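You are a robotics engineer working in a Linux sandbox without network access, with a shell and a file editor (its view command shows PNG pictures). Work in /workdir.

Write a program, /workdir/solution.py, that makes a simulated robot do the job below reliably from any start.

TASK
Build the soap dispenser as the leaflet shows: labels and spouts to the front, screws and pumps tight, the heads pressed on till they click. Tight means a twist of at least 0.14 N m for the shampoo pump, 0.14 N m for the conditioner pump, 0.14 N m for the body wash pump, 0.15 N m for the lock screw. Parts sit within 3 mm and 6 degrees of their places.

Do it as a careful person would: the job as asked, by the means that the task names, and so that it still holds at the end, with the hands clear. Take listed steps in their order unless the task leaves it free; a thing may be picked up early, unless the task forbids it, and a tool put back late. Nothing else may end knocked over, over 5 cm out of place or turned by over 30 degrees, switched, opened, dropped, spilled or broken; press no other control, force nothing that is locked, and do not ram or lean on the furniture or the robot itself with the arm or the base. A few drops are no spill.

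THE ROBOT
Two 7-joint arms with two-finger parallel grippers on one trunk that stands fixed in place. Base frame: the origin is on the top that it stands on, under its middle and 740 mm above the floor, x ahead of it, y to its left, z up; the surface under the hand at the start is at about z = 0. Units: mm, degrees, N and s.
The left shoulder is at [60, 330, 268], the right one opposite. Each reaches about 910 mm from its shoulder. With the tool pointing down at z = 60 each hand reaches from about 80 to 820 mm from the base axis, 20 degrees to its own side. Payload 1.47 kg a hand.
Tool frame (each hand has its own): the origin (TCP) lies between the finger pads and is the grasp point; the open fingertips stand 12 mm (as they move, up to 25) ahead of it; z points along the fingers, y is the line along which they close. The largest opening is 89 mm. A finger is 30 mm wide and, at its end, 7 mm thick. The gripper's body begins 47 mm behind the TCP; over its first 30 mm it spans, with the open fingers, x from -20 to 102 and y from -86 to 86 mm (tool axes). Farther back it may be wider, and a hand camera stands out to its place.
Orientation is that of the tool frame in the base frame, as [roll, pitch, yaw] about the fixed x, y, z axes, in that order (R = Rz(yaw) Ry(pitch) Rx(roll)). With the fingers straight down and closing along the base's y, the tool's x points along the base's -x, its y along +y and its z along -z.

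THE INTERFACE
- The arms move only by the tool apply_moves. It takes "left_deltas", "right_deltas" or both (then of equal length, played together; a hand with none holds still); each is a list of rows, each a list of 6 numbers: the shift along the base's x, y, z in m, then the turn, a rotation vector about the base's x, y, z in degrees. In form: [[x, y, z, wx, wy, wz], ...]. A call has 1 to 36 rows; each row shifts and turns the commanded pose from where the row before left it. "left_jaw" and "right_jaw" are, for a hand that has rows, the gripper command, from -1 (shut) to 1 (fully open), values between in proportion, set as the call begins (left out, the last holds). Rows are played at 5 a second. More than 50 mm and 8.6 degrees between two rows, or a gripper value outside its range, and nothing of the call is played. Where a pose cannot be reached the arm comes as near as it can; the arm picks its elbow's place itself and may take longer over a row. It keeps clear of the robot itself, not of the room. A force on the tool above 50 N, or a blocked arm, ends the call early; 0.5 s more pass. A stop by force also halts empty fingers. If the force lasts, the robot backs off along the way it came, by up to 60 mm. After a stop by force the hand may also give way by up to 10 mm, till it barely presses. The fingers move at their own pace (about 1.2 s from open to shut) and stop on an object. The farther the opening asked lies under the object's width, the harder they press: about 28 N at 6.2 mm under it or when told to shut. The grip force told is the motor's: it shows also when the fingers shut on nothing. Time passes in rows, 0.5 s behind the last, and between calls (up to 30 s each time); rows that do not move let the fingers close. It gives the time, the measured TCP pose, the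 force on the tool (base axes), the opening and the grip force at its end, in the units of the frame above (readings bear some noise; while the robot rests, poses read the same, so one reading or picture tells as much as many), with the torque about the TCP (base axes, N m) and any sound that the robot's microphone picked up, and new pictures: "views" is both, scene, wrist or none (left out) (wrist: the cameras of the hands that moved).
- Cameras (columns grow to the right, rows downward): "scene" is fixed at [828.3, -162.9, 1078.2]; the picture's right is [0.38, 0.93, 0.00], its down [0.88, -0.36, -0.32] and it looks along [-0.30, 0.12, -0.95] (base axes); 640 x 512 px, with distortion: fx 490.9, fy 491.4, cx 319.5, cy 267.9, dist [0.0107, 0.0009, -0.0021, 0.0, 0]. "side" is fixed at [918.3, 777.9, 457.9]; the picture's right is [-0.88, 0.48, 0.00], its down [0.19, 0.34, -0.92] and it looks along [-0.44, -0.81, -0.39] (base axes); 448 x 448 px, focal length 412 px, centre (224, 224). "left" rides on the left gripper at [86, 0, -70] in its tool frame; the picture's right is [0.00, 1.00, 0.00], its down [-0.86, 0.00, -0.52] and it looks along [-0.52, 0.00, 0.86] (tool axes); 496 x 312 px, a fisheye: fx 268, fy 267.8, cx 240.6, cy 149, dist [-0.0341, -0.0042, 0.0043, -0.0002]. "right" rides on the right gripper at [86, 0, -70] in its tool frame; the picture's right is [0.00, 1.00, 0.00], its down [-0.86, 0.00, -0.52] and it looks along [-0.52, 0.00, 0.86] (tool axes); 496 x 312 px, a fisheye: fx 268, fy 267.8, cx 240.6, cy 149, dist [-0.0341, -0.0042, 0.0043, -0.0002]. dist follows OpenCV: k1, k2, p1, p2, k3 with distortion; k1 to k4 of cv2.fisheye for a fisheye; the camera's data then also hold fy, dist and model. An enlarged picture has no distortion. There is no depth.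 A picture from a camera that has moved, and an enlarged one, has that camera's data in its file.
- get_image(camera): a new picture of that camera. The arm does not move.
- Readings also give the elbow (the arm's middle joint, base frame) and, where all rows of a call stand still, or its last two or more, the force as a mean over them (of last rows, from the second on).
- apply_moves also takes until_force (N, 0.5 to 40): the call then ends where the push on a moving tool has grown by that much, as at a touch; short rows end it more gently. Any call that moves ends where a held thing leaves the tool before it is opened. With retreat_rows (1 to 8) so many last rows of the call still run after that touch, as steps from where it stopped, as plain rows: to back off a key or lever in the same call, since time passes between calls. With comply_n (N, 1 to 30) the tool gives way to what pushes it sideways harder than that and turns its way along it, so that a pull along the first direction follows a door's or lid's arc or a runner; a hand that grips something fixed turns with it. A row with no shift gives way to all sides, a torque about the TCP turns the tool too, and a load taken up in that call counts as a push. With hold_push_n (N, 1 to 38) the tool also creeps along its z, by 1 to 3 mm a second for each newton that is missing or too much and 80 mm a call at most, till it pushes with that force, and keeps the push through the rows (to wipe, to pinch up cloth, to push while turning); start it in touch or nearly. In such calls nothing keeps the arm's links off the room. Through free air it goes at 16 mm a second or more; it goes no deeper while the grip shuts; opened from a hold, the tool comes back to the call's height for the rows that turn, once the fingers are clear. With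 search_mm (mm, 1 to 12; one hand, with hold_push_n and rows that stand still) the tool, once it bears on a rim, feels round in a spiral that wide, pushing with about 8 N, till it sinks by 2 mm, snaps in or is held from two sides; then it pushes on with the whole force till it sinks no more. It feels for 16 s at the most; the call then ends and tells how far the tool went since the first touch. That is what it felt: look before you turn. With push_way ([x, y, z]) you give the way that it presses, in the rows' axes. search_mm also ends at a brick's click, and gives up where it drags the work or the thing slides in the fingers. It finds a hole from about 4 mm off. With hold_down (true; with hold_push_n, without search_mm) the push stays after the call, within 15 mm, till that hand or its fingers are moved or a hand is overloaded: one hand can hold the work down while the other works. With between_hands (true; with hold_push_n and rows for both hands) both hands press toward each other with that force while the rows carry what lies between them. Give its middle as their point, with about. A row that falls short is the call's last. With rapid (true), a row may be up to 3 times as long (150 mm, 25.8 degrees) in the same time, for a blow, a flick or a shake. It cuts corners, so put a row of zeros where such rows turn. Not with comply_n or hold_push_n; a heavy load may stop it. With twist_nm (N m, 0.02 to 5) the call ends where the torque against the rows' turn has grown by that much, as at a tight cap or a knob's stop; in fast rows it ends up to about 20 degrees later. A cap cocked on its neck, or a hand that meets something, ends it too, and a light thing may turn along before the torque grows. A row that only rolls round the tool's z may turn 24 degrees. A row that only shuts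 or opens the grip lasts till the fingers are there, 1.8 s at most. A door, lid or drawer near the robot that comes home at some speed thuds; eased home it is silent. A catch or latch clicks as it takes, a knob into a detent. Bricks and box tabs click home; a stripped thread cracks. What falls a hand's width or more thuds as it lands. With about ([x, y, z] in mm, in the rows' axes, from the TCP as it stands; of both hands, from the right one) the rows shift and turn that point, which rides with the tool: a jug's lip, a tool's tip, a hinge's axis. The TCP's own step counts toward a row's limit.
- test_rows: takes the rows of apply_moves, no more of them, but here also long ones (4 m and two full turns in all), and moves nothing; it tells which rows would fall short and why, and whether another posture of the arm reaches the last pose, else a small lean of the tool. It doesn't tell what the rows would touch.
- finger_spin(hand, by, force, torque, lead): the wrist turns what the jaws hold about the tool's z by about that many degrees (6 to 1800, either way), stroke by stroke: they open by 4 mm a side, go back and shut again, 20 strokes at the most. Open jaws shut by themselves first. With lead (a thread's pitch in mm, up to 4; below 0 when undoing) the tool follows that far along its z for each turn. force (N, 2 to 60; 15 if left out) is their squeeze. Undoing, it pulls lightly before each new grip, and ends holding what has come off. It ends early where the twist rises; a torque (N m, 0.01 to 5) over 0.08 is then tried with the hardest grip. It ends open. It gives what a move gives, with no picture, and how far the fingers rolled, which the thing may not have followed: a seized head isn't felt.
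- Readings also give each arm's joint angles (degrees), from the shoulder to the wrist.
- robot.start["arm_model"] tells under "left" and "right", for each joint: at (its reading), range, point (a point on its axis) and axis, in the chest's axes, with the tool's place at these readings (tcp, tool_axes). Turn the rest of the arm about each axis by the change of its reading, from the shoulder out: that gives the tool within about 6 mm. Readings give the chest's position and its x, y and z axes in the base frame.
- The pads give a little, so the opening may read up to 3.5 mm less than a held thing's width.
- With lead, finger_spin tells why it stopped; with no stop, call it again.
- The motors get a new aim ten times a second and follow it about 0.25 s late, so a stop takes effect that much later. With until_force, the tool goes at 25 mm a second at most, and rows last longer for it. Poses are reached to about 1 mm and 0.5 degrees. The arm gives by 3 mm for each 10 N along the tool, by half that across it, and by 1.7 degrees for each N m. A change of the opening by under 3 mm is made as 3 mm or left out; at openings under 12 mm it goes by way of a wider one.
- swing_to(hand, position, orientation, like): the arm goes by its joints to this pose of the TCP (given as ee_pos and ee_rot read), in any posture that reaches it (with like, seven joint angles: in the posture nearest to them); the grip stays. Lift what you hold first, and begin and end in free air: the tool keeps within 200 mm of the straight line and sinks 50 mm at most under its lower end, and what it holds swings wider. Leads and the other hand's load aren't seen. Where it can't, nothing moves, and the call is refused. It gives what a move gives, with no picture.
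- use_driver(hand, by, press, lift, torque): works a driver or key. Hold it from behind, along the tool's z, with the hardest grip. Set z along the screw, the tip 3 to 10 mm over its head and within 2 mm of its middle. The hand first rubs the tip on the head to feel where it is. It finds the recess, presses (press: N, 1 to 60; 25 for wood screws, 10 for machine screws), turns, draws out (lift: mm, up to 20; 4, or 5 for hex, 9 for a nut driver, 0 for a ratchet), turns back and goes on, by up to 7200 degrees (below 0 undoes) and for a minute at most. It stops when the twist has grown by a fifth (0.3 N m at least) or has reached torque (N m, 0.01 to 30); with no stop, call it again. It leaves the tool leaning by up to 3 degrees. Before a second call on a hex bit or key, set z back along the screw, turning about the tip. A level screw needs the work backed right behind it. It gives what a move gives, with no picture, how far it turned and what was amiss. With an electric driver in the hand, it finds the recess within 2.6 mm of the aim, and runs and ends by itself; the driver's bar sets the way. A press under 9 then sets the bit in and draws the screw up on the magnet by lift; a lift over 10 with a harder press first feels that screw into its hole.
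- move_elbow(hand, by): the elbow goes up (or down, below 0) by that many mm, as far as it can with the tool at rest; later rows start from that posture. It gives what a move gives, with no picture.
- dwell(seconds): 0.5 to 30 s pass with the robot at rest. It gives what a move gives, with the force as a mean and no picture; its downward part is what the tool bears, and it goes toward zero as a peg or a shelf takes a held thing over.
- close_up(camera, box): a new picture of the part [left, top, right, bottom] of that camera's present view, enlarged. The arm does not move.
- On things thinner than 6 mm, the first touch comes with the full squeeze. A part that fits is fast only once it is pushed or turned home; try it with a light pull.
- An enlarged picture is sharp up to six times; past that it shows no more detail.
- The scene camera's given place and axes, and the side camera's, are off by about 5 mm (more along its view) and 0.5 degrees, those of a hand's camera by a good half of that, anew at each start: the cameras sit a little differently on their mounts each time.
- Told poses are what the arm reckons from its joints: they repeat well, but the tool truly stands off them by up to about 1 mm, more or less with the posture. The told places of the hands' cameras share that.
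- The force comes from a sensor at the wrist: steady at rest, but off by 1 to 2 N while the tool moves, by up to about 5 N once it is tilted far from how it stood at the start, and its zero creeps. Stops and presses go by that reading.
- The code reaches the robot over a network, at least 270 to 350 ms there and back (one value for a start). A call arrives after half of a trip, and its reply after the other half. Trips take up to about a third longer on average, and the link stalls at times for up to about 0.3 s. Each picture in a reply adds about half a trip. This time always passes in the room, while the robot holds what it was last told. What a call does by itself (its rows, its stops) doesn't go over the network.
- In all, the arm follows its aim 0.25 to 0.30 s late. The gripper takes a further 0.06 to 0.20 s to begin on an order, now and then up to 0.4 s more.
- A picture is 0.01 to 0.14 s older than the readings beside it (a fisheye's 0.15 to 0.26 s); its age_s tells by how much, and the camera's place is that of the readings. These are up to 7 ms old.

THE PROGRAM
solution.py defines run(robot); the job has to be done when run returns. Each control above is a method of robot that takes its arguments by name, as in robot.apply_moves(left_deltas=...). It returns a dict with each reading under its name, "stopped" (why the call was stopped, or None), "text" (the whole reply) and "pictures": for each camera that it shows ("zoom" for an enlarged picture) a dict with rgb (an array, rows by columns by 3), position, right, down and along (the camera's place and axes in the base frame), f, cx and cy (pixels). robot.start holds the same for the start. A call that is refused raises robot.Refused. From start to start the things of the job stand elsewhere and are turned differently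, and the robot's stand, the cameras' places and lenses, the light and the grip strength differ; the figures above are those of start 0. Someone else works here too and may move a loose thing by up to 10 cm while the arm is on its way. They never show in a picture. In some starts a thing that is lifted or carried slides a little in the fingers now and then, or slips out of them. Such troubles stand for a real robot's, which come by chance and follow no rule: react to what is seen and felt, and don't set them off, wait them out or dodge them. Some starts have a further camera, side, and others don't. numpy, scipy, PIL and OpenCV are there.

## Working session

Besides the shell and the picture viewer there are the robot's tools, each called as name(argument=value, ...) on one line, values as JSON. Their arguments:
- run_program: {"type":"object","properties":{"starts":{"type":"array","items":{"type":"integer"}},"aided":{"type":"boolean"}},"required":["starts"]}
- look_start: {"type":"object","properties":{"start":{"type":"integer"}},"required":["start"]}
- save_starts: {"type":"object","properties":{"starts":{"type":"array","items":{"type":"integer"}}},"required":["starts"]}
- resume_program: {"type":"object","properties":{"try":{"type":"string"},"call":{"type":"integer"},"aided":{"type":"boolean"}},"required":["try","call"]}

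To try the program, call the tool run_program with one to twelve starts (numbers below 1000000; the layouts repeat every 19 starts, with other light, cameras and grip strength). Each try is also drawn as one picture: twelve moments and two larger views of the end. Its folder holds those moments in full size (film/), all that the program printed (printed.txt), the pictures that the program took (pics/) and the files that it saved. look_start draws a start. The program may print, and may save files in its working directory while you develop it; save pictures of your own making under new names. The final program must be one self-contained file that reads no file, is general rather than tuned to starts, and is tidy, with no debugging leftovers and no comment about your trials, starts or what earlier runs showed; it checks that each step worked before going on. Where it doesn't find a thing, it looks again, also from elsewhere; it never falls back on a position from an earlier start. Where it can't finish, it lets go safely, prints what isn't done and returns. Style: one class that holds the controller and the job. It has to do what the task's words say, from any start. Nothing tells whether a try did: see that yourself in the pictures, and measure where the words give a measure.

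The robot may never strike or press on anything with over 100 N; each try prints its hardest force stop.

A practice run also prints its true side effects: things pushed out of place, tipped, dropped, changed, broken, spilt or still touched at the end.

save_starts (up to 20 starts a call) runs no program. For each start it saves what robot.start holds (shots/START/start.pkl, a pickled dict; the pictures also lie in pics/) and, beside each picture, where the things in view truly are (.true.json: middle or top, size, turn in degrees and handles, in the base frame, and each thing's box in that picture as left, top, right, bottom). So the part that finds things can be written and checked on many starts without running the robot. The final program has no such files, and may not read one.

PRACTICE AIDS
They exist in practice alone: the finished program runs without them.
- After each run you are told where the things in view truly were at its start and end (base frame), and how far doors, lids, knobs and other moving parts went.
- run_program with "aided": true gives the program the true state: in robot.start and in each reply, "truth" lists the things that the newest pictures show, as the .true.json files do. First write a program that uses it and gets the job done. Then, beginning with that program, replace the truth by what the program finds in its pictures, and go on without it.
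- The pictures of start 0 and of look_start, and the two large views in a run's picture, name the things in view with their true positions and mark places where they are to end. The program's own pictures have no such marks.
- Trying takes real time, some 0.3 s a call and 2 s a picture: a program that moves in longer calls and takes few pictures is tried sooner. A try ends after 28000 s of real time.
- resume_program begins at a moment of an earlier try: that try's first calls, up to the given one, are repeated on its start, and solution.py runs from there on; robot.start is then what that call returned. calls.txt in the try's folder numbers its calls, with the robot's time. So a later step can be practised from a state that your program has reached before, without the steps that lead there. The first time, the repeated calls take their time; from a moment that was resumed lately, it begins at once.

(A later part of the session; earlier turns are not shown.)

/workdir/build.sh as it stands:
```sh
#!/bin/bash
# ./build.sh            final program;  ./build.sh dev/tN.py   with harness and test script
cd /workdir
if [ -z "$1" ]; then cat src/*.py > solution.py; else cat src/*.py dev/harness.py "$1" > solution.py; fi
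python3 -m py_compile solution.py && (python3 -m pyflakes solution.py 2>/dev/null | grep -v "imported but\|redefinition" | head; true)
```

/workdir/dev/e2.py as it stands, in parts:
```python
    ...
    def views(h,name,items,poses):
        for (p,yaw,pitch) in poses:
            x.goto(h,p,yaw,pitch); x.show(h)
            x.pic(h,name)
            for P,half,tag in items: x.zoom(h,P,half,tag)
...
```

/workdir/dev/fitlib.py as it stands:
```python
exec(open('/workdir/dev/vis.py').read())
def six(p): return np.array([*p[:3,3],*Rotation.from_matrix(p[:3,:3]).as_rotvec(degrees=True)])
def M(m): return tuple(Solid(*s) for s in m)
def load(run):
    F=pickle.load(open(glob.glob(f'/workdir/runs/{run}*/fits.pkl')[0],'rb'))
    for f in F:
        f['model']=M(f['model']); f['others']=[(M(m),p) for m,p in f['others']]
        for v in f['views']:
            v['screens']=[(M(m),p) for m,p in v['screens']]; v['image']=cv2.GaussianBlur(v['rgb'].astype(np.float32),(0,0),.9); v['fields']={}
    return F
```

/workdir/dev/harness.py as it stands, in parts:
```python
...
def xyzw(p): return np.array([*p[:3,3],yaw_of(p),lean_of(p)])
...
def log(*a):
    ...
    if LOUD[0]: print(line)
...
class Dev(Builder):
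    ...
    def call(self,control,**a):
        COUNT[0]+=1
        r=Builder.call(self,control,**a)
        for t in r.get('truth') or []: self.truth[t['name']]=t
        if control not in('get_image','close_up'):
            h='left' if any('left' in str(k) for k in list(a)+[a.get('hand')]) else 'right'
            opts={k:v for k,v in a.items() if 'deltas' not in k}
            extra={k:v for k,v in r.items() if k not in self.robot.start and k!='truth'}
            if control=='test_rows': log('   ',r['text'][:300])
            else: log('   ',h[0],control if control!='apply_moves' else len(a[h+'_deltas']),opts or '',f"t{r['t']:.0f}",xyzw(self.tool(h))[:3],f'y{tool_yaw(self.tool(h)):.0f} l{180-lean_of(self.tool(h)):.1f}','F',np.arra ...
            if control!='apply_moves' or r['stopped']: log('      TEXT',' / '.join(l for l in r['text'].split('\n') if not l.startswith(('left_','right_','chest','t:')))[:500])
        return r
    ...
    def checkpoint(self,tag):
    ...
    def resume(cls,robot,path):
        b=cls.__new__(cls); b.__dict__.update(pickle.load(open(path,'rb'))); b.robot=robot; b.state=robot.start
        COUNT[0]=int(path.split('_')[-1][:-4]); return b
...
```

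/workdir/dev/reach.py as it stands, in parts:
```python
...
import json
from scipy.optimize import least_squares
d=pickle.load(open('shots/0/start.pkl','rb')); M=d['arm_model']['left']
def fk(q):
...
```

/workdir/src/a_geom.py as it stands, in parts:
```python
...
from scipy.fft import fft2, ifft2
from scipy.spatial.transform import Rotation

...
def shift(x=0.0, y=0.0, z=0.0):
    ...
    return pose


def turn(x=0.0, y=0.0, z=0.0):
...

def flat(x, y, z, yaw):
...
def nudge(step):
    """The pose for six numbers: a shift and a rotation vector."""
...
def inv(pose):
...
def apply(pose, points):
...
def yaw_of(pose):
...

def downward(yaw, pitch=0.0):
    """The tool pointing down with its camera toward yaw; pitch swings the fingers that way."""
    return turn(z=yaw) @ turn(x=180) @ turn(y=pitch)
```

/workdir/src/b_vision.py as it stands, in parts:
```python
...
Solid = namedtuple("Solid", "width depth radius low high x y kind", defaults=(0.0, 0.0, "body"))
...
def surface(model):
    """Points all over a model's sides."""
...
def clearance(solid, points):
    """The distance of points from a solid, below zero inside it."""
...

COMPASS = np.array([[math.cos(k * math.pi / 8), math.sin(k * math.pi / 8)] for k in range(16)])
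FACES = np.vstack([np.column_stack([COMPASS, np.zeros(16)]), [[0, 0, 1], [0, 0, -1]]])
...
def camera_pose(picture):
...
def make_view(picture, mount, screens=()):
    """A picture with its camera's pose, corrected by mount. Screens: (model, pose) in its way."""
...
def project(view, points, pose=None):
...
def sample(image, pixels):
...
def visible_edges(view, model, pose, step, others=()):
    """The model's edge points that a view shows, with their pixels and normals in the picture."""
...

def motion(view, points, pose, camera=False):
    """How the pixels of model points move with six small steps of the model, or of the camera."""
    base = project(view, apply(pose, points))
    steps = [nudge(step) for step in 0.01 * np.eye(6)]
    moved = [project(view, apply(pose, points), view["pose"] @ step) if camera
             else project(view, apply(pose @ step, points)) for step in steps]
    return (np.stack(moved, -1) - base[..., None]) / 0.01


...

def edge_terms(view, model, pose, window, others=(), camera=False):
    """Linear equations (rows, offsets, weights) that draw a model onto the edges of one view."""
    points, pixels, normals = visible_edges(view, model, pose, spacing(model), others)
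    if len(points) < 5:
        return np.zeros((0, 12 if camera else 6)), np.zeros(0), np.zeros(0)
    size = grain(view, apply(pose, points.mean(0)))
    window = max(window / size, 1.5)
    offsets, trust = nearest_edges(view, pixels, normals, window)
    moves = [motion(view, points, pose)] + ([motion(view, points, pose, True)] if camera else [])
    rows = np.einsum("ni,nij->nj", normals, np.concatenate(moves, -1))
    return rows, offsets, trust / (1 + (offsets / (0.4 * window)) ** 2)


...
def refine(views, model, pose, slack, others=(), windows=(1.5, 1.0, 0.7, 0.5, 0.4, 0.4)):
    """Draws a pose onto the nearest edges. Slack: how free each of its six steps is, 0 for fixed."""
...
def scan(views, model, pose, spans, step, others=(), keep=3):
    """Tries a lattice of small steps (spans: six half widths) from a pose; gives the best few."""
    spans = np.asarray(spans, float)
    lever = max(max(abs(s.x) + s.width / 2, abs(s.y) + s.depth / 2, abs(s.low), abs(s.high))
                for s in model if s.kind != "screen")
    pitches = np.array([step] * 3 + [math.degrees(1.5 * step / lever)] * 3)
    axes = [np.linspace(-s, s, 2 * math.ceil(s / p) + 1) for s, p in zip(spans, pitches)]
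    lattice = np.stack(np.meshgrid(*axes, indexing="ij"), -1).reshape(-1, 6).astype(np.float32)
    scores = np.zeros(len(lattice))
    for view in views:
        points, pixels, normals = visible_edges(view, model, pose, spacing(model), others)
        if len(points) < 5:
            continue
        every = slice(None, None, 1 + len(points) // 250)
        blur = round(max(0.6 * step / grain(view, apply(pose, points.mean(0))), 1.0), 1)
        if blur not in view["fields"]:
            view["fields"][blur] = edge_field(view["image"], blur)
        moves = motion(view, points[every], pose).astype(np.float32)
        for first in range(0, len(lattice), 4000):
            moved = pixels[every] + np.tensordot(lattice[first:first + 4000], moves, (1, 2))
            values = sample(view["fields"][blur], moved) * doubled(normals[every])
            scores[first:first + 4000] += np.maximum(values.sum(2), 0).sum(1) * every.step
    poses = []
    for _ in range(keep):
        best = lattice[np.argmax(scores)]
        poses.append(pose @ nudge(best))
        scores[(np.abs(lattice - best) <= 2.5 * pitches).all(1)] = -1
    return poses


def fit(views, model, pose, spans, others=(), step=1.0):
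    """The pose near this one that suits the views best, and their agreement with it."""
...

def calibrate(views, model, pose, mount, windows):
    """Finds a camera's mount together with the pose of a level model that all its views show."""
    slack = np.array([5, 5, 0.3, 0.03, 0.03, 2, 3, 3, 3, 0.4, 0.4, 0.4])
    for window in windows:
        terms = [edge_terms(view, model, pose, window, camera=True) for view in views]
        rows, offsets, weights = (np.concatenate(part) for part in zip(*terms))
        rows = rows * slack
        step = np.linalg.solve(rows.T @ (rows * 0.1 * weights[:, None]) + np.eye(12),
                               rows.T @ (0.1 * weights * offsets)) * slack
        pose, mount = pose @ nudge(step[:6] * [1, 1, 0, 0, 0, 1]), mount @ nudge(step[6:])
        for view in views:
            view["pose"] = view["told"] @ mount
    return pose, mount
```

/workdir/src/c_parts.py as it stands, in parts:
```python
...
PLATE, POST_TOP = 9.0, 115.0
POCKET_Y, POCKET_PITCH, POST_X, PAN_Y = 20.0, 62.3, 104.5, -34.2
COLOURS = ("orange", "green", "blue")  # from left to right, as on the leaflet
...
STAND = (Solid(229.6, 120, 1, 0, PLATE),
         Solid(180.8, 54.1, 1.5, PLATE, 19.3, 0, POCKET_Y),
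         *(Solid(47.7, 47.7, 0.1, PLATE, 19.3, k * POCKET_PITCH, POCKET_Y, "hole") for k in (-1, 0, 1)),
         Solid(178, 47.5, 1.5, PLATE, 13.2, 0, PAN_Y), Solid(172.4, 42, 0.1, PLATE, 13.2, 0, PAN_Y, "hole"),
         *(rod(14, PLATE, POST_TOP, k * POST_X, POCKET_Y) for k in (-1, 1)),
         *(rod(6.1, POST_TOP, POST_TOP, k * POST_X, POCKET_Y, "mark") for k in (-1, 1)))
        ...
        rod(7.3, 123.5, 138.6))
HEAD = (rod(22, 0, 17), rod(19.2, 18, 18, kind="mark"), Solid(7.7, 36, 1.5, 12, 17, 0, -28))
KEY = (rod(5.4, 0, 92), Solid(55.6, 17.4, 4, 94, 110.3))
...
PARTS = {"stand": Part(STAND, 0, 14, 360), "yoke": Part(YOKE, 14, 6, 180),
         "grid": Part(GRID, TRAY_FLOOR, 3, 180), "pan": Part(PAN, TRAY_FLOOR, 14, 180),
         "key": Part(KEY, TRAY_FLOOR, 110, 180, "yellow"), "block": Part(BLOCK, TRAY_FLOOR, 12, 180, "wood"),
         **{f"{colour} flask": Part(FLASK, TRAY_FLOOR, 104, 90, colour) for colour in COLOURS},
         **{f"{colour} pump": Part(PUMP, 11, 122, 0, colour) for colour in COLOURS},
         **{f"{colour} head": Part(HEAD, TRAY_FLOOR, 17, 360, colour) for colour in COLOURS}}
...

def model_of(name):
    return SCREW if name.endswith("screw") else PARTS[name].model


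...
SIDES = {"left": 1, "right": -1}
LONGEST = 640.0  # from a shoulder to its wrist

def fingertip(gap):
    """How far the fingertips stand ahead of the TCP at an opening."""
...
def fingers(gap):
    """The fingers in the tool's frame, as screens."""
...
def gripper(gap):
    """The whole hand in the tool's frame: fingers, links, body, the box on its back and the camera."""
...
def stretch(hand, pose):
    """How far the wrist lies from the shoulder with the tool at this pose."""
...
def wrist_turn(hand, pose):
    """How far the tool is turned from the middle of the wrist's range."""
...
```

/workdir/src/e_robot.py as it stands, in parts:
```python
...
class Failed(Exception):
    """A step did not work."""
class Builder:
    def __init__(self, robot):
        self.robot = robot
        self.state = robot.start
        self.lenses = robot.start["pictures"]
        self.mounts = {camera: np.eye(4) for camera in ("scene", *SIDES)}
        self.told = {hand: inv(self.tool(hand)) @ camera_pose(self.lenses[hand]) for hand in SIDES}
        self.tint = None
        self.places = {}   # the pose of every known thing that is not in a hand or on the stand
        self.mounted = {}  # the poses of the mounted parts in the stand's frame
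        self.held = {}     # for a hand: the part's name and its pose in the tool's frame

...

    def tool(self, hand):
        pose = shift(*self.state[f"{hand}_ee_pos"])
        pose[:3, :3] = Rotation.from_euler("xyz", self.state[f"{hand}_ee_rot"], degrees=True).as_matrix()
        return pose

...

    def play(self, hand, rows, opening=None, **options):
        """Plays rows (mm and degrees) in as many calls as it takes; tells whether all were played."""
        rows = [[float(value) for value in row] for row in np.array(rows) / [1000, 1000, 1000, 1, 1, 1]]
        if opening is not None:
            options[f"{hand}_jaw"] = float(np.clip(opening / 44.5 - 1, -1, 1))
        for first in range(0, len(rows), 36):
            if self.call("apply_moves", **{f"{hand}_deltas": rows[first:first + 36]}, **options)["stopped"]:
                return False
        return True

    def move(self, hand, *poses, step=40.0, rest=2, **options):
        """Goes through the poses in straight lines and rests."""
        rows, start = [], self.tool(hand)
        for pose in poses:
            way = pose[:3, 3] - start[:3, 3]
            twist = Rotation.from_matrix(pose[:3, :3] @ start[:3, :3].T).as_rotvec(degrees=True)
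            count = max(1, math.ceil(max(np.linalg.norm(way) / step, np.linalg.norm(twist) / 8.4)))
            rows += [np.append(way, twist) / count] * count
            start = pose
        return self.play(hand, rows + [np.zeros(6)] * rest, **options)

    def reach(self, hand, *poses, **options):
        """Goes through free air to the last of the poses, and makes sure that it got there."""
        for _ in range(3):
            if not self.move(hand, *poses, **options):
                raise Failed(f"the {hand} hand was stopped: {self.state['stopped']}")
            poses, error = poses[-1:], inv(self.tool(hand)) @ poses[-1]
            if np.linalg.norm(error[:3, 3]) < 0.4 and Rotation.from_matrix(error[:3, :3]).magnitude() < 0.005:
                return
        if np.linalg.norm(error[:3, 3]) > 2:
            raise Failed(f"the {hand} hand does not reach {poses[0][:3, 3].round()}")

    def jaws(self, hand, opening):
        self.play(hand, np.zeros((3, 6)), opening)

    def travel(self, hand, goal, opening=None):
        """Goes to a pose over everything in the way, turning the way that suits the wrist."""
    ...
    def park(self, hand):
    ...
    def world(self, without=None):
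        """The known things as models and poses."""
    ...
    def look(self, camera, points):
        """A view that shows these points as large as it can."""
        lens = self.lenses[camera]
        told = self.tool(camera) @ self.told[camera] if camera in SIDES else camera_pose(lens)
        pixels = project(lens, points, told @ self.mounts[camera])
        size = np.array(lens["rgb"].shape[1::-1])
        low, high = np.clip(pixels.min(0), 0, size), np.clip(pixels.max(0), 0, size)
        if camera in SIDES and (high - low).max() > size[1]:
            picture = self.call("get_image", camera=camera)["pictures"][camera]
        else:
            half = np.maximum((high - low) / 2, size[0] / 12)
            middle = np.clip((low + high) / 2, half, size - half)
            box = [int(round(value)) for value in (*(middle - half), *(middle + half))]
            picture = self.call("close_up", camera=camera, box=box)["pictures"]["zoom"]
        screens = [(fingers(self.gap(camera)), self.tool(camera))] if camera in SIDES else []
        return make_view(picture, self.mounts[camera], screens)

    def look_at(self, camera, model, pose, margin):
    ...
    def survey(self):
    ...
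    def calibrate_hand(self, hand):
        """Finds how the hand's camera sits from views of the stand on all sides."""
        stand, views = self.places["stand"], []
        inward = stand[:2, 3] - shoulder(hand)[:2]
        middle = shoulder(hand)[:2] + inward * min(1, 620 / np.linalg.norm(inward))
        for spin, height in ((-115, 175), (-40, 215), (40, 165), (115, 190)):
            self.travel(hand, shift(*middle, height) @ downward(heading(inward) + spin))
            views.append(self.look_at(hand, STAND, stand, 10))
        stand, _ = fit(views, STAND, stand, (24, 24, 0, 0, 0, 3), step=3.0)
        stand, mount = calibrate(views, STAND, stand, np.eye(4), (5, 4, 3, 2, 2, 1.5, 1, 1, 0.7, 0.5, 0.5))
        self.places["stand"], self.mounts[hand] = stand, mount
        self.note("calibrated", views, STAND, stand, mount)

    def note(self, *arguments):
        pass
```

View /workdir/pics/a.jpg

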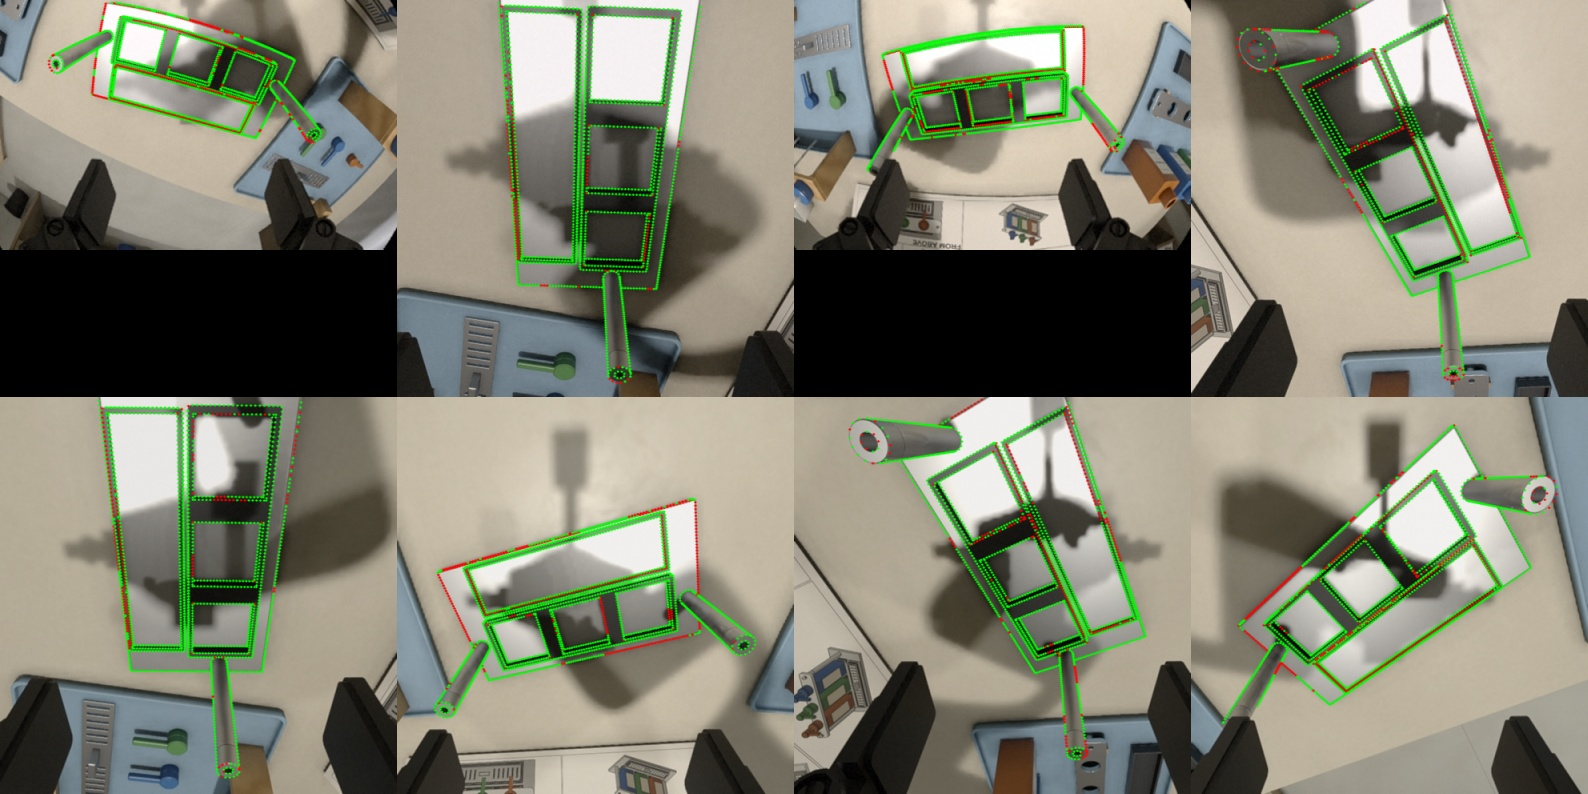

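```bash
cd /workdir; cat > dev/t2.py <<'E'
@guarded
def run(robot):
    b=Dev(robot); h='left'
    aim=b.tool(h)
    def rows(R,tag,**k):
        nonlocal aim
        b.play(h,R,**k)
        for r in R:
            p=aim[:3,3]+r[:3]; aim=turn(*r[3:])@aim; aim[:3,3]=p
        e=b.tool(h); log('ERR',tag,e[:3,3]-aim[:3,3],Rotation.from_matrix(e[:3,:3]@aim[:3,:3].T).as_rotvec(degrees=True))
    Z=np.zeros(6)
    for k in range(2):
        s=1-2*k
        rows([np.array([10*s,0,-10*s,0,0,8*s])]*6,'move')
        for i in range(3): rows([Z],'still')
        b.call('dwell',seconds=1); rows([Z]*5,'still5')
        rows([np.array([10*s,0,0,0,0,0])]*3+[Z]*3,'move+3')
        rows([Z],'still')
        for i in range(3): rows([np.array([.3,0,0,0,0,0])]+[Z]*2,'tiny')
        for i in range(3): rows([np.array([0,0,-1.5,0,0,0])]*6,'slow')
        for i in range(3): rows([np.array([0,0,1.5,0,0,0])]*6,'slow until',until_force=5)
    print(b.state['text'])
E
./build.sh dev/t2.py; python3 - <<'E'
s=open('/workdir/dev/harness.py').read()
s=s.replace("if k not in self.robot.start and k!='truth'}","if k not in self.robot.start and k!='truth' and 'mean force' not in k and 'joints allow' not in k}")
open('/workdir/dev/harness.py','w').write(s)
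E
./build.sh dev/t2.py
```

```text
(no output)
```

run_program(starts=[0], aided=true)

```text
start 0: the program ran to its end; ended at 57 s after 34 calls; force stops 0; side effects: none; picture: runs/008_start0/film.png
truly, at the start (base frame, mm): dispenser stand middle [496.0, 10.0, 58.0], turned 102.0 degrees; shampoo flask middle [408.0, -251.0, 67.0], turned 83.0 degrees; body wash flask middle [397.0, -335.0, 67.0], turned 83.0 degrees; conditioner flask middle [386.0, -419.0, 67.0], turned 83.0 degrees; drip grid middle [553.0, 265.0, 16.0], turned 93.0 degrees; bottle yoke middle [491.0, -347.0, 17.0], turned 83.0 degrees; drip pan middle [566.0, -357.0, 11.0], turned 83.0 degrees; shampoo pump middle [392.0, 298.0, 81.0], turned 93.0 degrees; body wash pump middle [395.0, 242.0, 81.0], turned 93.0 degrees; conditioner pump middle [390.0, 354.0, 81.0], turned 93.0 degrees; shampoo pump head middle [474.0, 366.0, 13.0], turned -175.0 degrees; conditioner pump head middle [488.0, 217.0, 13.0], turned 93.0 degrees; lock screw middle [603.0, 349.0, 16.0], turned 93.0 degrees; body wash pump head middle [486.0, 277.0, 13.0], turned 93.0 degrees; lock screw middle [605.0, 305.0, 16.0], turned 93.0 degrees; pump tray middle [497.0, 302.0, 58.0], turned 93.0 degrees
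truly, at the end (base frame, mm): dispenser stand middle [496.0, 10.0, 58.0], turned 102.0 degrees; shampoo flask middle [408.0, -251.0, 67.0], turned 83.0 degrees; body wash flask middle [397.0, -335.0, 67.0], turned 83.0 degrees; conditioner flask middle [386.0, -419.0, 67.0], turned 83.0 degrees; drip grid middle [553.0, 265.0, 16.0], turned 93.0 degrees; bottle yoke middle [491.0, -347.0, 17.0], turned 83.0 degrees; drip pan middle [566.0, -357.0, 11.0], turned 83.0 degrees; shampoo pump middle [392.0, 298.0, 81.0], turned 93.0 degrees; body wash pump middle [395.0, 242.0, 81.0], turned 93.0 degrees; conditioner pump middle [390.0, 354.0, 81.0], turned 93.0 degrees; shampoo pump head middle [474.0, 366.0, 13.0], turned -175.0 degrees; conditioner pump head middle [488.0, 217.0, 13.0], turned 93.0 degrees; lock screw middle [603.0, 349.0, 16.0], turned 93.0 degrees; body wash pump head middle [486.0, 277.0, 13.0], turned 93.0 degrees; lock screw middle [605.0, 305.0, 16.0], turned 93.0 degrees; pump tray middle [497.0, 302.0, 58.0], turned 93.0 degrees
t: 57.1
left_ee_pos: [437.2, 158.2, 286.7]
left_ee_rot: [179.9, -0.2, -179.7]
left_wrist_force: [0.1, 0.0, 0.0]
left_torque: [0.0, 0.01, 0.0]
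left_finger_gap: 88.9
left_gripper_force: 0.1
left_joint angles: [78.9, -19.0, -47.6, 119.7, -14.5, 74.1, -142.8]
left_elbow: [86.0, 398.0, 557.2]
right_ee_pos: [433.8, -161.7, 303.1]
right_ee_rot: [179.8, 0.1, -180.0]
right_wrist_force: [0.0, -0.2, 0.0]
right_torque: [0.03, 0.0, 0.01]
right_finger_gap: 88.9
right_gripper_force: 0.1
right_joint angles: [82.9, -22.6, -49.5, 118.2, -17.4, 77.3, -140.5]
right_elbow: [90.0, -416.1, 552.1]
left joints allow a turn about the tool's z of: [70.0, -330.0]
chest position: [-0.1, 0.1, 268.1]
chest axes: [[1.0, 0.0, 0.0], [0.0, 1.0, 0.0], [0.0, 0.0, 1.0]]
```

```bash
cd /workdir; grep ERR runs/008_start0/log.txt
```

```text
[1] ERR move [ 0.4  0.4 -0.7] [0.27 0.16 0.3 ]
[2] ERR still [ 0.1  0.  -0.2] [0.21 0.08 0.2 ]
[3] ERR still [ 0.1  0.  -0.2] [0.21 0.08 0.2 ]
[4] ERR still [ 0.1  0.  -0.2] [0.21 0.08 0.2 ]
[6] ERR still5 [ 0.1  0.  -0.2] [0.21 0.08 0.2 ]
[7] ERR move+3 [-0.1  0.7 -0.2] [0.21 0.08 0.2 ]
[8] ERR still [-0.1  0.7 -0.2] [0.21 0.08 0.2 ]
[9] ERR tiny [ 0.4  0.2 -0.1] [0.21 0.08 0.2 ]
[10] ERR tiny [ 0.1  0.2 -0.2] [0.21 0.08 0.2 ]
[11] ERR tiny [-0.2  0.2 -0.2] [0.21 0.08 0.2 ]
[12] ERR slow [ 0.2  0.  -0.3] [0.21 0.08 0.2 ]
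[13] ERR slow [ 0.1 -0.2 -0.6] [0.21 0.08 0.2 ]
[14] ERR slow [-0.1  0.   0.1] [0.21 0.08 0.2 ]
[15] ERR slow until [ 0.  -0.2  0.3] [0.21 0.08 0.2 ]
[16] ERR slow until [-0.2  0.   0.2] [0.21 0.08 0.2 ]
[17] ERR slow until [0.1 0.  0.1] [0.14 0.01 0.2 ]
[18] ERR move [0.  0.2 0.2] [ 0.  -0.1 -0.1]
[19] ERR still [-0.2  0.3  0.1] [0.1 0.1 0.1]
[20] ERR still [-0.1  0.4  0.1] [0.1 0.1 0.1]
[21] ERR still [-0.1  0.3  0.1] [0.1 0.1 0.1]
[23] ERR still5 [-0.1  0.3  0.1] [0.1 0.1 0.1]
[24] ERR move+3 [0.1 0.4 0.4] [0.1 0.1 0.1]
[25] ERR still [0.2 0.4 0.4] [0.1 0.1 0.1]
[26] ERR tiny [-0.1  0.4  0.4] [0.1 0.1 0.1]
[27] ERR tiny [-0.4  0.4  0.4] [0.1 0.1 0.1]
[28] ERR tiny [ 0.2 -0.2  0.4] [0.1 0.1 0.1]
[29] ERR slow [ 0.1 -0.1  0. ] [0.1 0.1 0.1]
[30] ERR slow [ 0.  -0.4  0.1] [0.1 0.1 0.1]
[31] ERR slow [-0.3  0.  -0.3] [0.1 0.1 0.1]
[32] ERR slow until [ 0.  -0.2  0.2] [0.1 0.1 0.1]
[33] ERR slow until [ 0.1  0.  -0.4] [0.1 0.1 0.1]
[34] ERR slow until [ 0.2  0.3 -0.3] [0.1 0.1 0.1]
```

```bash
cd /workdir; cat > dev/c2.py <<'E'
exec(open('/workdir/dev/fitlib.py').read())
P,T=pickle.load(open('runs/004_start1/pics.pkl','rb'))
last=None
for p in P:
    if 'tool' in p:
        t=np.eye(4); t[:3,3],t[:3,:3]=p['tool']
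        m=inv(t)@camera_pose(p)
        if last is None or np.abs(m-last).max()>1e-3: print(p['cam'],p.get('model'),six(m).round(3),p['position'],six(t)[:3])
        last=m
E
python3 dev/c2.py | head -30
```

```text
right fisheye [ 86.45  -0.85 -70.8  -24.33 -24.44  87.53] [ 600.  -309.6  238.6] [ 513.8 -311.   167.5]
right None [ 86.55  -0.45 -70.9  -24.32 -24.4   87.52] [ 600.1 -310.   238.7] [ 513.8 -311.   167.5]
right None [ 86.45  -0.55 -70.9  -24.31 -24.41  87.52] [ 600.  -309.9  238.7] [ 513.8 -311.   167.5]
right None [ 86.55  -0.55 -70.9  -24.32 -24.41  87.51] [ 600.1 -309.9  238.7] [ 513.8 -311.   167.5]
right fisheye [ 85.52  -0.22 -70.45 -24.55 -24.41  87.59] [ 467.9 -310.3  217.4] [ 553.3 -310.5  146.8]
right None [ 85.72  -0.22 -70.45 -24.57 -24.42  87.62] [ 467.7 -310.3  217.4] [ 553.3 -310.5  146.8]
right None [ 85.72  -0.12 -70.45 -24.57 -24.42  87.62] [ 467.7 -310.2  217.4] [ 553.3 -310.5  146.8]
right None [ 85.62  -0.12 -70.45 -24.56 -24.41  87.62] [ 467.8 -310.2  217.4] [ 553.3 -310.5  146.8]
right fisheye [ 87.28   0.25 -70.35 -24.36 -24.46  87.55] [ 494.8 -223.6  278.2] [ 407.4 -223.9  208. ]
right None [ 87.48   0.25 -70.35 -24.35 -24.47  87.55] [ 495.  -223.6  278.2] [ 407.4 -223.9  208. ]
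right fisheye [ 86.33  -0.41 -71.25 -24.25 -24.35  87.53] [ 617.8 -225.   164.1] [ 509.4 -225.1  136.2]
right None [ 86.11  -0.41 -71.25 -24.22 -24.32  87.53] [ 617.6 -225.   164.2] [ 509.4 -225.1  136.2]
right None [ 85.97  -0.41 -71.3  -24.21 -24.32  87.53] [ 617.5 -225.   164.3] [ 509.4 -225.1  136.2]
right fisheye [ 86.95   0.19 -69.79 -24.35 -24.39  87.51] [ 731.3 -219.5  114.3] [ 623.  -219.    87.8]
right None [ 86.69   0.29 -70.11 -24.3  -24.37  87.52] [ 731.2 -219.6  114.7] [ 623.  -219.    87.8]
right None [ 86.65   0.29 -70.2  -24.3  -24.36  87.52] [ 731.2 -219.6  114.8] [ 623.  -219.    87.8]
left fisheye [ 86.6    0.2  -70.3  -24.45 -24.31  87.54] [464.4 306.8 256.5] [551.  306.6 186.2]
left None [ 86.7    0.1  -70.3  -24.46 -24.3   87.54] [464.3 306.7 256.5] [551.  306.6 186.2]
left fisheye [ 86.8   -0.03 -70.4  -24.4  -24.44  87.55] [657.1 306.6 255.9] [570.3 307.3 185.5]
left None [ 86.8    0.17 -70.4  -24.39 -24.44  87.58] [657.1 306.4 255.9] [570.3 307.3 185.5]
left None [ 86.7    0.17 -70.4  -24.38 -24.44  87.58] [657.  306.4 255.9] [570.3 307.3 185.5]
left None [ 86.7    0.07 -70.4  -24.38 -24.44  87.58] [657.  306.5 255.9] [570.3 307.3 185.5]
left fisheye [ 86.52  -0.45 -70.25 -24.43 -24.58  87.5 ] [489.4 303.3 292.1] [403.5 302.7 221.1]
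left None [ 86.82  -0.45 -70.25 -24.44 -24.6   87.5 ] [489.7 303.3 292.1] [403.5 302.7 221.1]
left None [ 86.92  -0.35 -70.14 -24.45 -24.61  87.5 ] [489.8 303.2 292. ] [403.5 302.7 221.1]
left fisheye [ 86.8   -0.11 -69.15 -24.41 -24.46  87.46] [634.7 303.4 188.5] [524.9 303.1 172.4]
left None [ 86.8   -0.21 -69.15 -24.39 -24.41  87.46] [634.7 303.5 188.5] [524.9 303.1 172.4]
left None [ 86.66  -0.21 -69.18 -24.38 -24.41  87.47] [634.6 303.5 188.6] [524.9 303.1 172.4]
left fisheye [ 86.47   0.64 -69.85 -24.41 -24.46  87.53] [731.2 291.8 168.6] [620.6 292.3 157.5]
left None [ 86.52   0.64 -69.77 -24.41 -24.46  87.53] [731.2 291.8 168.5] [620.6 292.3 157.5]
```

```bash
cd /workdir; python3 - <<'E'
exec(open('/workdir/dev/fitlib.py').read())
A=[]
for s in range(19):
    d=pickle.load(open(f'shots/{s}/start.pkl','rb'))
    for h in SIDES:
        t=shift(*d[h+'_ee_pos']); t[:3,:3]=Rotation.from_euler('xyz',d[h+'_ee_rot'],degrees=True).as_matrix()
        m=inv(t)@camera_pose(d['pictures'][h]); A.append(np.append(m[:3,3],six(inv(turn(y=-31)@turn(z=90))@m)[3:]))
A=np.array(A); print(A.mean(0).round(3),A.std(0).round(3)); print(six(pickle.load(open('dev/mount1_left.pkl','rb'))))
E
grep -o '"\(position\|down\|along\)": [^]]*]' start0/pics/000_left.json | head; cat start0/pics/000_left.json | head -50 | tr -d '\n ' | cut -c1-700
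```

```text
[ 86.19  -0.07 -70.35  -0.15   0.    -0.01] [0.34 0.25 0.2  0.04 0.06 0.06]
[-2.39 -0.15 -3.66 -0.14  0.24 -0.38]
"position": [349.3, 157.5, 357.5]
"down": [0.8564, 0.0043, 0.5163]
"along": [0.5163, 0.0029, -0.8564]
{"position":[349.3,157.5,357.5],"right":[-0.0052,1.0,0.0002],"down":[0.8564,0.0043,0.5163],"along":[0.5163,0.0029,-0.8564],"f":268.0,"cx":240.6,"cy":149.0,"fy":267.8,"dist":[-0.0341,-0.0042,0.0043,-0.0002],"model":"fisheye","age_s":0.22}
```

```bash
cd /workdir; python3 - <<'E'
s=open('src/b_vision.py').read()
# simpler calibration from single-view fits
a=s.index('def calibrate(')
s=s[:a]+'''def calibrate(views, model, poses):
    """Finds a camera's mount and one level pose of a model from its pose in each of the views."""
    points = [visible_edges(view, model, pose, 8.0)[0] for view, pose in zip(views, poses)]
    pixels = [project(view, apply(pose, each)) for view, pose, each in zip(views, poses, points)]

    def unpack(values):
        return flat(*values[:2], 0, values[2]), nudge(values[3:])

    def errors(values):
        pose, mount = unpack(values)
        offsets = [(project(view, apply(pose, each), view["told"] @ mount) - seen).ravel() / math.sqrt(len(seen))
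                   for view, each, seen in zip(views, points, pixels)]
        return np.concatenate([*offsets, values[3:] * [0.07, 0.07, 0.05, 0.6, 0.6, 0.6]])

    return unpack(least_squares(errors, [*poses[0][:2, 3], yaw_of(poses[0]), *np.zeros(6)]).x)
'''
s=s.replace('''def motion(view, points, pose, camera=False):
    """How the pixels of model points move with six small steps of the model, or of the camera."""
    base = project(view, apply(pose, points))
    steps = [nudge(step) for step in 0.01 * np.eye(6)]
    moved = [project(view, apply(pose, points), view["pose"] @ step) if camera
             else project(view, apply(pose @ step, points)) for step in steps]
''','''def motion(view, points, pose):
    """How the pixels of model points move with six small steps of the model."""
    base = project(view, apply(pose, points))
    moved = [project(view, apply(pose @ nudge(step), points)) for step in 0.01 * np.eye(6)]
''')
s=s.replace('def edge_terms(view, model, pose, window, others=(), camera=False):','def edge_terms(view, model, pose, window, others=()):')
s=s.replace('np.zeros((0, 12 if camera else 6))','np.zeros((0, 6))')
s=s.replace('''    moves = [motion(view, points, pose)] + ([motion(view, points, pose, True)] if camera else [])
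    rows = np.einsum("ni,nij->nj", normals, np.concatenate(moves, -1))
''','''    rows = np.einsum("ni,nij->nj", normals, motion(view, points, pose))
''')
s=s.replace('''COMPASS = np''','''def room(things, points):
    """The distance of points from the nearest of the things (models and poses)."""
    least = np.full(len(points), np.inf)
    for model, pose in things:
        local = apply(inv(pose), points)
        distance = np.min([clearance(solid, local) for solid in model if solid.kind in ("body", "screen")], 0)
        for solid in model:
            if solid.kind == "hole":
                distance = np.maximum(distance, -clearance(solid._replace(high=solid.high + 9), local))
        least = np.minimum(least, distance)
    return least


def moved(model, x, y, z):
    return tuple(s._replace(x=s.x + x, y=s.y + y, low=s.low + z, high=s.high + z) for s in model)


COMPASS = np''')
s=s.replace('''    moved = [project(view, apply(pose @ nudge(step), points)) for step in 0.01 * np.eye(6)]
    return (np.stack(moved, -1)''','''    after = [project(view, apply(pose @ nudge(step), points)) for step in 0.01 * np.eye(6)]
    return (np.stack(after, -1)''')
s=s.replace('''            moved = pixels[every] + np.tensordot(lattice[first:first + 4000], moves, (1, 2))
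            values = sample(view["fields"][blur], moved)''','''            tried = pixels[every] + np.tensordot(lattice[first:first + 4000], moves, (1, 2))
            values = sample(view["fields"][blur], tried)''')
open('src/b_vision.py','w').write(s)
s=open('src/a_geom.py').read()
s=s.replace('from scipy.spatial','from scipy.optimize import least_squares\nfrom scipy.spatial')
s=s.replace('''def downward(''','''def differ(a, b, distance, angle):
    error = inv(a) @ b
    return (np.linalg.norm(error[:3, 3]) > distance
            or Rotation.from_matrix(error[:3, :3]).magnitude() > math.radians(angle))


def downward(''')
open('src/a_geom.py','w').write(s)
s=open('src/c_parts.py').read()
s=s.replace('Solid(7.7, 36, 1.5, 12, 17, 0, -28))','Solid(36, 7.7, 1.5, 12, 17, 28, 0))')
s=s.replace('''LONGEST =''','''CAMERA = shift(86.2, 0, -70.35) @ turn(y=-31.15) @ turn(z=90)  # a hand camera in the tool's frame
LONGEST =''')
s=s.replace('''

def model_of(name):''','''
# Fingers close along a model's y: on this width, with their tips at this height and this y.
Grip = namedtuple("Grip", "width height y", defaults=(0.0,))
GRIPS = {"pan": Grip(2.8, 6.5, -18.6), "grid": Grip(8, 9), "flask": Grip(46, 72), "yoke": Grip(40, 0.8),
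         "screw": Grip(10, 18.8), "pump": Grip(33, 109), "head": Grip(22, 3), "key": Grip(17.4, 96)}


def kind_of(name):
    return name.split()[-1]


def model_of(name):''')
open('src/c_parts.py','w').write(s)

s=open('src/e_robot.py').read()
s=s.replace('''        self.told = {hand: inv(self.tool(hand)) @ camera_pose(self.lenses[hand]) for hand in SIDES}
''','''        self.tools = {hand: self.reading(hand) for hand in SIDES}  # steadier than single readings
''')
s=s.replace('''    def tool(self, hand):
        pose = shift''','''    def reading(self, hand):
        pose = shift''')
a=s.index('    def play('); b=s.index('    def move(')
s=s[:a]+'''    def play(self, hand, rows, opening=None, **options):
        """Plays rows (mm and degrees) in as many calls as it takes; tells whether all were played."""
        aim = self.tools[hand]
        for row in rows:
            aim = shift(*(aim[:3, 3] + row[:3])) @ turn(*row[3:]) @ shift(*-aim[:3, 3]) @ aim
        rows = (np.array(rows) / [1000, 1000, 1000, 1, 1, 1]).tolist()
        if opening is not None:
            options[f"{hand}_jaw"] = float(np.clip(opening / 44.5 - 1, -1, 1))
        for first in range(0, len(rows), 36):
            stopped = self.call("apply_moves", **{f"{hand}_deltas": rows[first:first + 36]}, **options)["stopped"]
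            if stopped:
                break
        self.tools[hand] = self.reading(hand) if stopped or differ(aim, self.reading(hand), 1.8, 0.8) else aim
        return not stopped

'''+s[b:]
a=s.index('    def reach('); b=s.index('    def jaws(')
s=s[:a]+'''    def reach(self, hand, *poses, **options):
        """Goes through free air to the last of the poses, and makes sure that it got there."""
        for way in (poses, poses[-1:]):
            if not self.move(hand, *way, **options):
                raise Failed(f"the {hand} hand was stopped: {self.state['stopped']}")
            if not differ(self.tools[hand], poses[-1], 1, 0.5):
                return
        raise Failed(f"the {hand} hand does not reach {poses[-1][:3, 3].round()}")

'''+s[b:]
s=s.replace('self.tool(hand)','self.tools[hand]')
s=s.replace('self.tool(camera) @ self.told[camera] if','self.tools[camera] @ CAMERA if')
s=s.replace('''        screens = [(fingers(self.gap(camera)), self.tool(camera))] if camera in SIDES else []
        return make_view(picture, self.mounts[camera], screens)
''','''        if camera not in SIDES:
            return make_view(picture, self.mounts[camera])
        self.tools[camera] = camera_pose(picture) @ inv(CAMERA)
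        return make_view(picture, self.mounts[camera], [(fingers(self.gap(camera)), self.tools[camera])])
''')
a=s.index('        stand, _ = fit(views, STAND, stand, (24'); b=s.index('        self.note("calibrated"')
s=s[:a]+'''        stand, _ = fit(views, STAND, stand, (24, 24, 0, 0, 0, 3), step=3.0)
        for spans, step in (((7, 7, 6, 0, 0, 1), 2.0), ((1, 1, 1, 0, 0, 0.5), 1.0)):
            poses = [refine([view], STAND, fit([view], STAND, stand, spans, step=step)[0], (2, 2, 2, 1, 1, 1))
                     for view in views]
            stand, mount = calibrate(views, STAND, poses)
            for view in views:
                view["pose"] = view["told"] @ mount
        self.places["stand"], self.mounts[hand] = stand, mount
'''+s[b:]
s=s.replace('''    def note(self, *arguments):
        pass
''','''    def note(self, *arguments):
        pass

    def measure(self, hand, name, spans):
        """Looks at a thing where it should be; gives the pose that fits best and how well."""
        model, pose = model_of(name), self.pose_of(name)
        view = self.look_at(hand, model, pose, max(spans[:3]) + 3)
        return fit([view], model, pose, spans, self.world(name) + self.load(hand), step=max(1.0, max(spans[:3]) / 7))

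    def pose_of(self, name):
        return self.places[name] if name in self.places else self.places["stand"] @ self.mounted[name]

    def load(self, hand):
        return [(model_of(name), self.tools[hand] @ pose) for name, pose in [self.held[hand]]] if hand in self.held else []

    def check_load(self, hand):
        """Measures how the held part sits in the fingers."""
        name, grip = self.held[hand]
        pads = apply(inv(grip), [0, 0, fingertip(self.gap(hand)) - 3])
        view = self.look_at(hand, model_of(name), self.tools[hand] @ grip, 6)
        pose, score = fit([view], moved(model_of(name), *-pads), self.tools[hand] @ grip @ shift(*pads),
                          (4, 0.5, 3, 0.5, 5, 0.5), self.world())
        self.held[hand] = name, inv(self.tools[hand]) @ pose @ shift(*-pads)
        return score

    # ---- taking and placing

    def strain(self, hand, pose, gap, things):
        """How awkward a pose of the tool is; infinite where it is out of reach or touches things."""
        if stretch(hand, pose) > LONGEST or abs(wrist_turn(hand, pose)) > 160:
            return np.inf
        points = apply(pose, surface(gripper(gap)))
        distances = np.minimum(room(things, points), points[:, 2])
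        if distances.min() < 0.3:
            return np.inf
        return (wrist_turn(hand, pose) / 100) ** 4 + 0.02 * np.exp(-distances / 5).sum()

    def plan(self, name, seats):
        """The hand, its pose in the part's frame, and the seat that suit the move best."""
        grip, things = GRIPS[kind_of(name)], self.world(name)
        period = {"screw": 30, "pump": 30, "flask": 360}.get(kind_of(name)) or PARTS[name].period
        gap, options = round(grip.width + 10), []
        for hand in SIDES:
            for yaw in (0, 180):
                for pitch in (0, -12, 12) if kind_of(name) == "screw" else (0,):
                    height = grip.height + 15.5 * math.sin(math.radians(abs(pitch))) * 0
                    hold = shift(0, grip.y, height) @ downward(yaw, pitch) @ shift(z=-fingertip(grip.width))
                    takes = [(self.strain(hand, self.places[name] @ turn(z=spin) @ hold, gap, things), spin)
                             for spin in range(0, 360, period)]
                    sets = [(self.strain(hand, seat @ hold, gap - 4, things), k) for k, seat in enumerate(seats)]
                    options.append((min(takes)[0] + min(sets)[0] + abs(pitch) / 10, hand, hold, min(takes)[1], seats[min(sets)[1]]))
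        cost, hand, hold, spin, seat = min(options, key=lambda option: option[0])
        self.note("plan", name, hand, round(cost, 2), spin)
        if cost == np.inf:
            raise Failed(f"no grip for the {name}")
        self.places[name] = self.places[name] @ turn(z=spin)
        return hand, hold, seat

    def take(self, hand, name, hold):
        width = GRIPS[kind_of(name)].width
        self.travel(hand, shift(z=45) @ self.places[name] @ hold, width + 14)
        round_ = kind_of(name) in ("screw", "pump")
        self.places[name], score = self.measure(hand, name, (8, 8, 0, 0, 0, 0 if round_ else 3))
        goal = self.places[name] @ hold
        self.reach(hand, shift(z=40) @ goal, shift(z=22) @ goal, rest=0)
        if not self.move(hand, goal, step=5, until_force=6):
            raise Failed("touched")
        self.jaws(hand, 0)
        self.held[hand] = name, inv(hold)
        del self.places[name]
        self.reach(hand, shift(z=20) @ goal, step=5)

    def lower(self, hand, goal, force=4.0, step=1.5, beyond=2.0):
        """Goes down to a pose and a little farther, till it touches; gives how far above it that was."""
        self.move(hand, shift(z=-beyond) @ goal, step=step, rest=1, until_force=force)
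        return self.reading(hand)[2, 3] - goal[2, 3]

    def insert(self, hand, seat, depth, target="stand"):
        """Brings the held part over its seat (in the target's frame), and lowers it into it."""
        name, grip = self.held[hand]
        self.travel(hand, shift(z=depth + 25) @ self.pose_of(target) @ seat @ inv(grip))
        self.check_load(hand)
        pose, score = self.measure(hand, target, (3, 3, 0.5, 0, 0, 1 if target == "stand" else 0))
        if target == "stand":
            self.places["stand"] = pose
        goal = pose @ seat @ inv(self.held[hand][1])
        self.reach(hand, shift(z=depth + 20) @ goal, shift(z=depth + 4) @ goal, step=10, rest=1)
        short = self.lower(hand, goal)
        self.note("short", name, round(short, 1))
        return short

    def release(self, hand):
        name, grip = self.held.pop(hand)
        self.mounted[name] = inv(self.places["stand"]) @ self.tools[hand] @ grip
        self.jaws(hand, GRIPS[kind_of(name)].width + 10)
        self.reach(hand, shift(z=45) @ self.tools[hand], step=15)

    def mount(self, name, seats, depth):
        stand = self.places["stand"]
        hand, hold, seat = self.plan(name, [stand @ seat for seat in seats])
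        for other in SIDES:
            if other != hand and abs(self.tools[other][1, 3]) < 500:
                self.park(other)
        self.take(hand, name, hold)
        self.insert(hand, inv(stand) @ seat, depth)
        self.release(hand)
        self.measure(hand, name, (2, 2, 2, 0, 0, 1))
''')
open('src/e_robot.py','w').write(s)
s=open('dev/harness.py').read()
s=s.replace('self.tool(h)','self.reading(h)')
s=s.replace("b.robot=robot; b.state=robot.start","b.robot=robot; b.state=robot.start; b.truth={}")
open('dev/harness.py','w').write(s)
E
cat > dev/t1.py <<'E'
@guarded
def run(robot):
    b=Dev(robot); b.survey()
    for n,p in b.places.items(): log(n,xyzw(p))
    b.checkpoint('survey')
    both=lambda p:[p,p@turn(z=180)]
    b.mount('pan',both(shift(0,PAN_Y,PLATE)),4.2); b.checkpoint('pan')
    b.mount('grid',both(shift(0,PAN_Y,PLATE+3)),11); b.checkpoint('grid')
    for k,c in enumerate(COLOURS):
        n=c+' flask'; b.places[n]=b.places[n]@turn(z=90*round((90-yaw_of(b.places[n]))/90))
        b.mount(n,[shift((k-1)*POCKET_PITCH,POCKET_Y,PLATE)],10.3); b.checkpoint(n)
    b.mount('yoke',both(shift(0,POCKET_Y,POST_TOP)),20); b.checkpoint('yoke')
E
./build.sh dev/t1.py
```

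```text
(no output)
```

run_program(starts=[0], aided=true)

```text
start 0: the program ran to its end; ended at 171 s after 54 calls; force stops 0; side effects: none; picture: runs/009_start0/film.png
truly, at the start (base frame, mm): dispenser stand middle [496.0, 10.0, 58.0], turned 102.0 degrees; shampoo flask middle [408.0, -251.0, 67.0], turned 83.0 degrees; body wash flask middle [397.0, -335.0, 67.0], turned 83.0 degrees; conditioner flask middle [386.0, -419.0, 67.0], turned 83.0 degrees; drip grid middle [553.0, 265.0, 16.0], turned 93.0 degrees; bottle yoke middle [491.0, -347.0, 17.0], turned 83.0 degrees; drip pan middle [566.0, -357.0, 11.0], turned 83.0 degrees; shampoo pump middle [392.0, 298.0, 81.0], turned 93.0 degrees; body wash pump middle [395.0, 242.0, 81.0], turned 93.0 degrees; conditioner pump middle [390.0, 354.0, 81.0], turned 93.0 degrees; shampoo pump head middle [474.0, 366.0, 13.0], turned -175.0 degrees; conditioner pump head middle [488.0, 217.0, 13.0], turned 93.0 degrees; lock screw middle [603.0, 349.0, 16.0], turned 93.0 degrees; body wash pump head middle [486.0, 277.0, 13.0], turned 93.0 degrees; lock screw middle [605.0, 305.0, 16.0], turned 93.0 degrees; pump tray middle [497.0, 302.0, 58.0], turned 93.0 degrees
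truly, at the end (base frame, mm): dispenser stand middle [496.0, 10.0, 58.0], turned 102.0 degrees; shampoo flask middle [408.0, -251.0, 67.0], turned 83.0 degrees; body wash flask middle [397.0, -335.0, 67.0], turned 83.0 degrees; conditioner flask middle [386.0, -419.0, 67.0], turned 83.0 degrees; drip grid middle [530.0, 17.0, 26.0], turned 102.0 degrees; bottle yoke middle [491.0, -347.0, 17.0], turned 83.0 degrees; drip pan middle [530.0, 17.0, 17.0], turned 102.0 degrees; shampoo pump middle [392.0, 298.0, 81.0], turned 93.0 degrees; body wash pump middle [395.0, 242.0, 81.0], turned 93.0 degrees; conditioner pump middle [390.0, 354.0, 81.0], turned 93.0 degrees; shampoo pump head middle [474.0, 366.0, 13.0], turned -175.0 degrees; conditioner pump head middle [488.0, 217.0, 13.0], turned 93.0 degrees; lock screw middle [603.0, 349.0, 16.0], turned 93.0 degrees; body wash pump head middle [486.0, 277.0, 13.0], turned 93.0 degrees; lock screw middle [605.0, 305.0, 16.0], turned 93.0 degrees; bottle tray middle [476.0, -345.0, 7.0], turned 83.0 degrees
File "solution.py", line 975, in run
    try: f(robot)
         ~^^^^^^^
  File "solution.py", line 989, in run
    b.mount(n,[shift((k-1)*POCKET_PITCH,POCKET_Y,PLATE)],10.3); b.checkpoint(n)
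    ~~~~~~~^^^^^^^^^^^^^^^^^^^^^^^^^^^^^^^^^^^^^^^^^^^^^^^^^^^
  File "solution.py", line 911, in mount
    self.take(hand, name, hold)
    ~~~~~~~~~^^^^^^^^^^^^^^^^^^
  File "solution.py", line 868, in take
    self.travel(hand, shift(z=45) @ self.places[name] @ hold, width + 14)
    ~~~~~~~~~~~^^^^^^^^^^^^^^^^^^^^^^^^^^^^^^^^^^^^^^^^^^^^^^^^^^^^^^^^^^
  File "solution.py", line 695, in travel
    self.reach(hand, *poses, goal, step=48, opening=opening)
    ~~~~~~~~~~^^^^^^^^^^^^^^^^^^^^^^^^^^^^^^^^^^^^^^^^^^^^^^
  File "solution.py", line 673, in reach
    raise Failed(f"the {hand} hand does not reach {poses[-1][:3, 3].round()}")
<run_path>.Failed: the left hand does not reach [ 410. -253.  145.]
```

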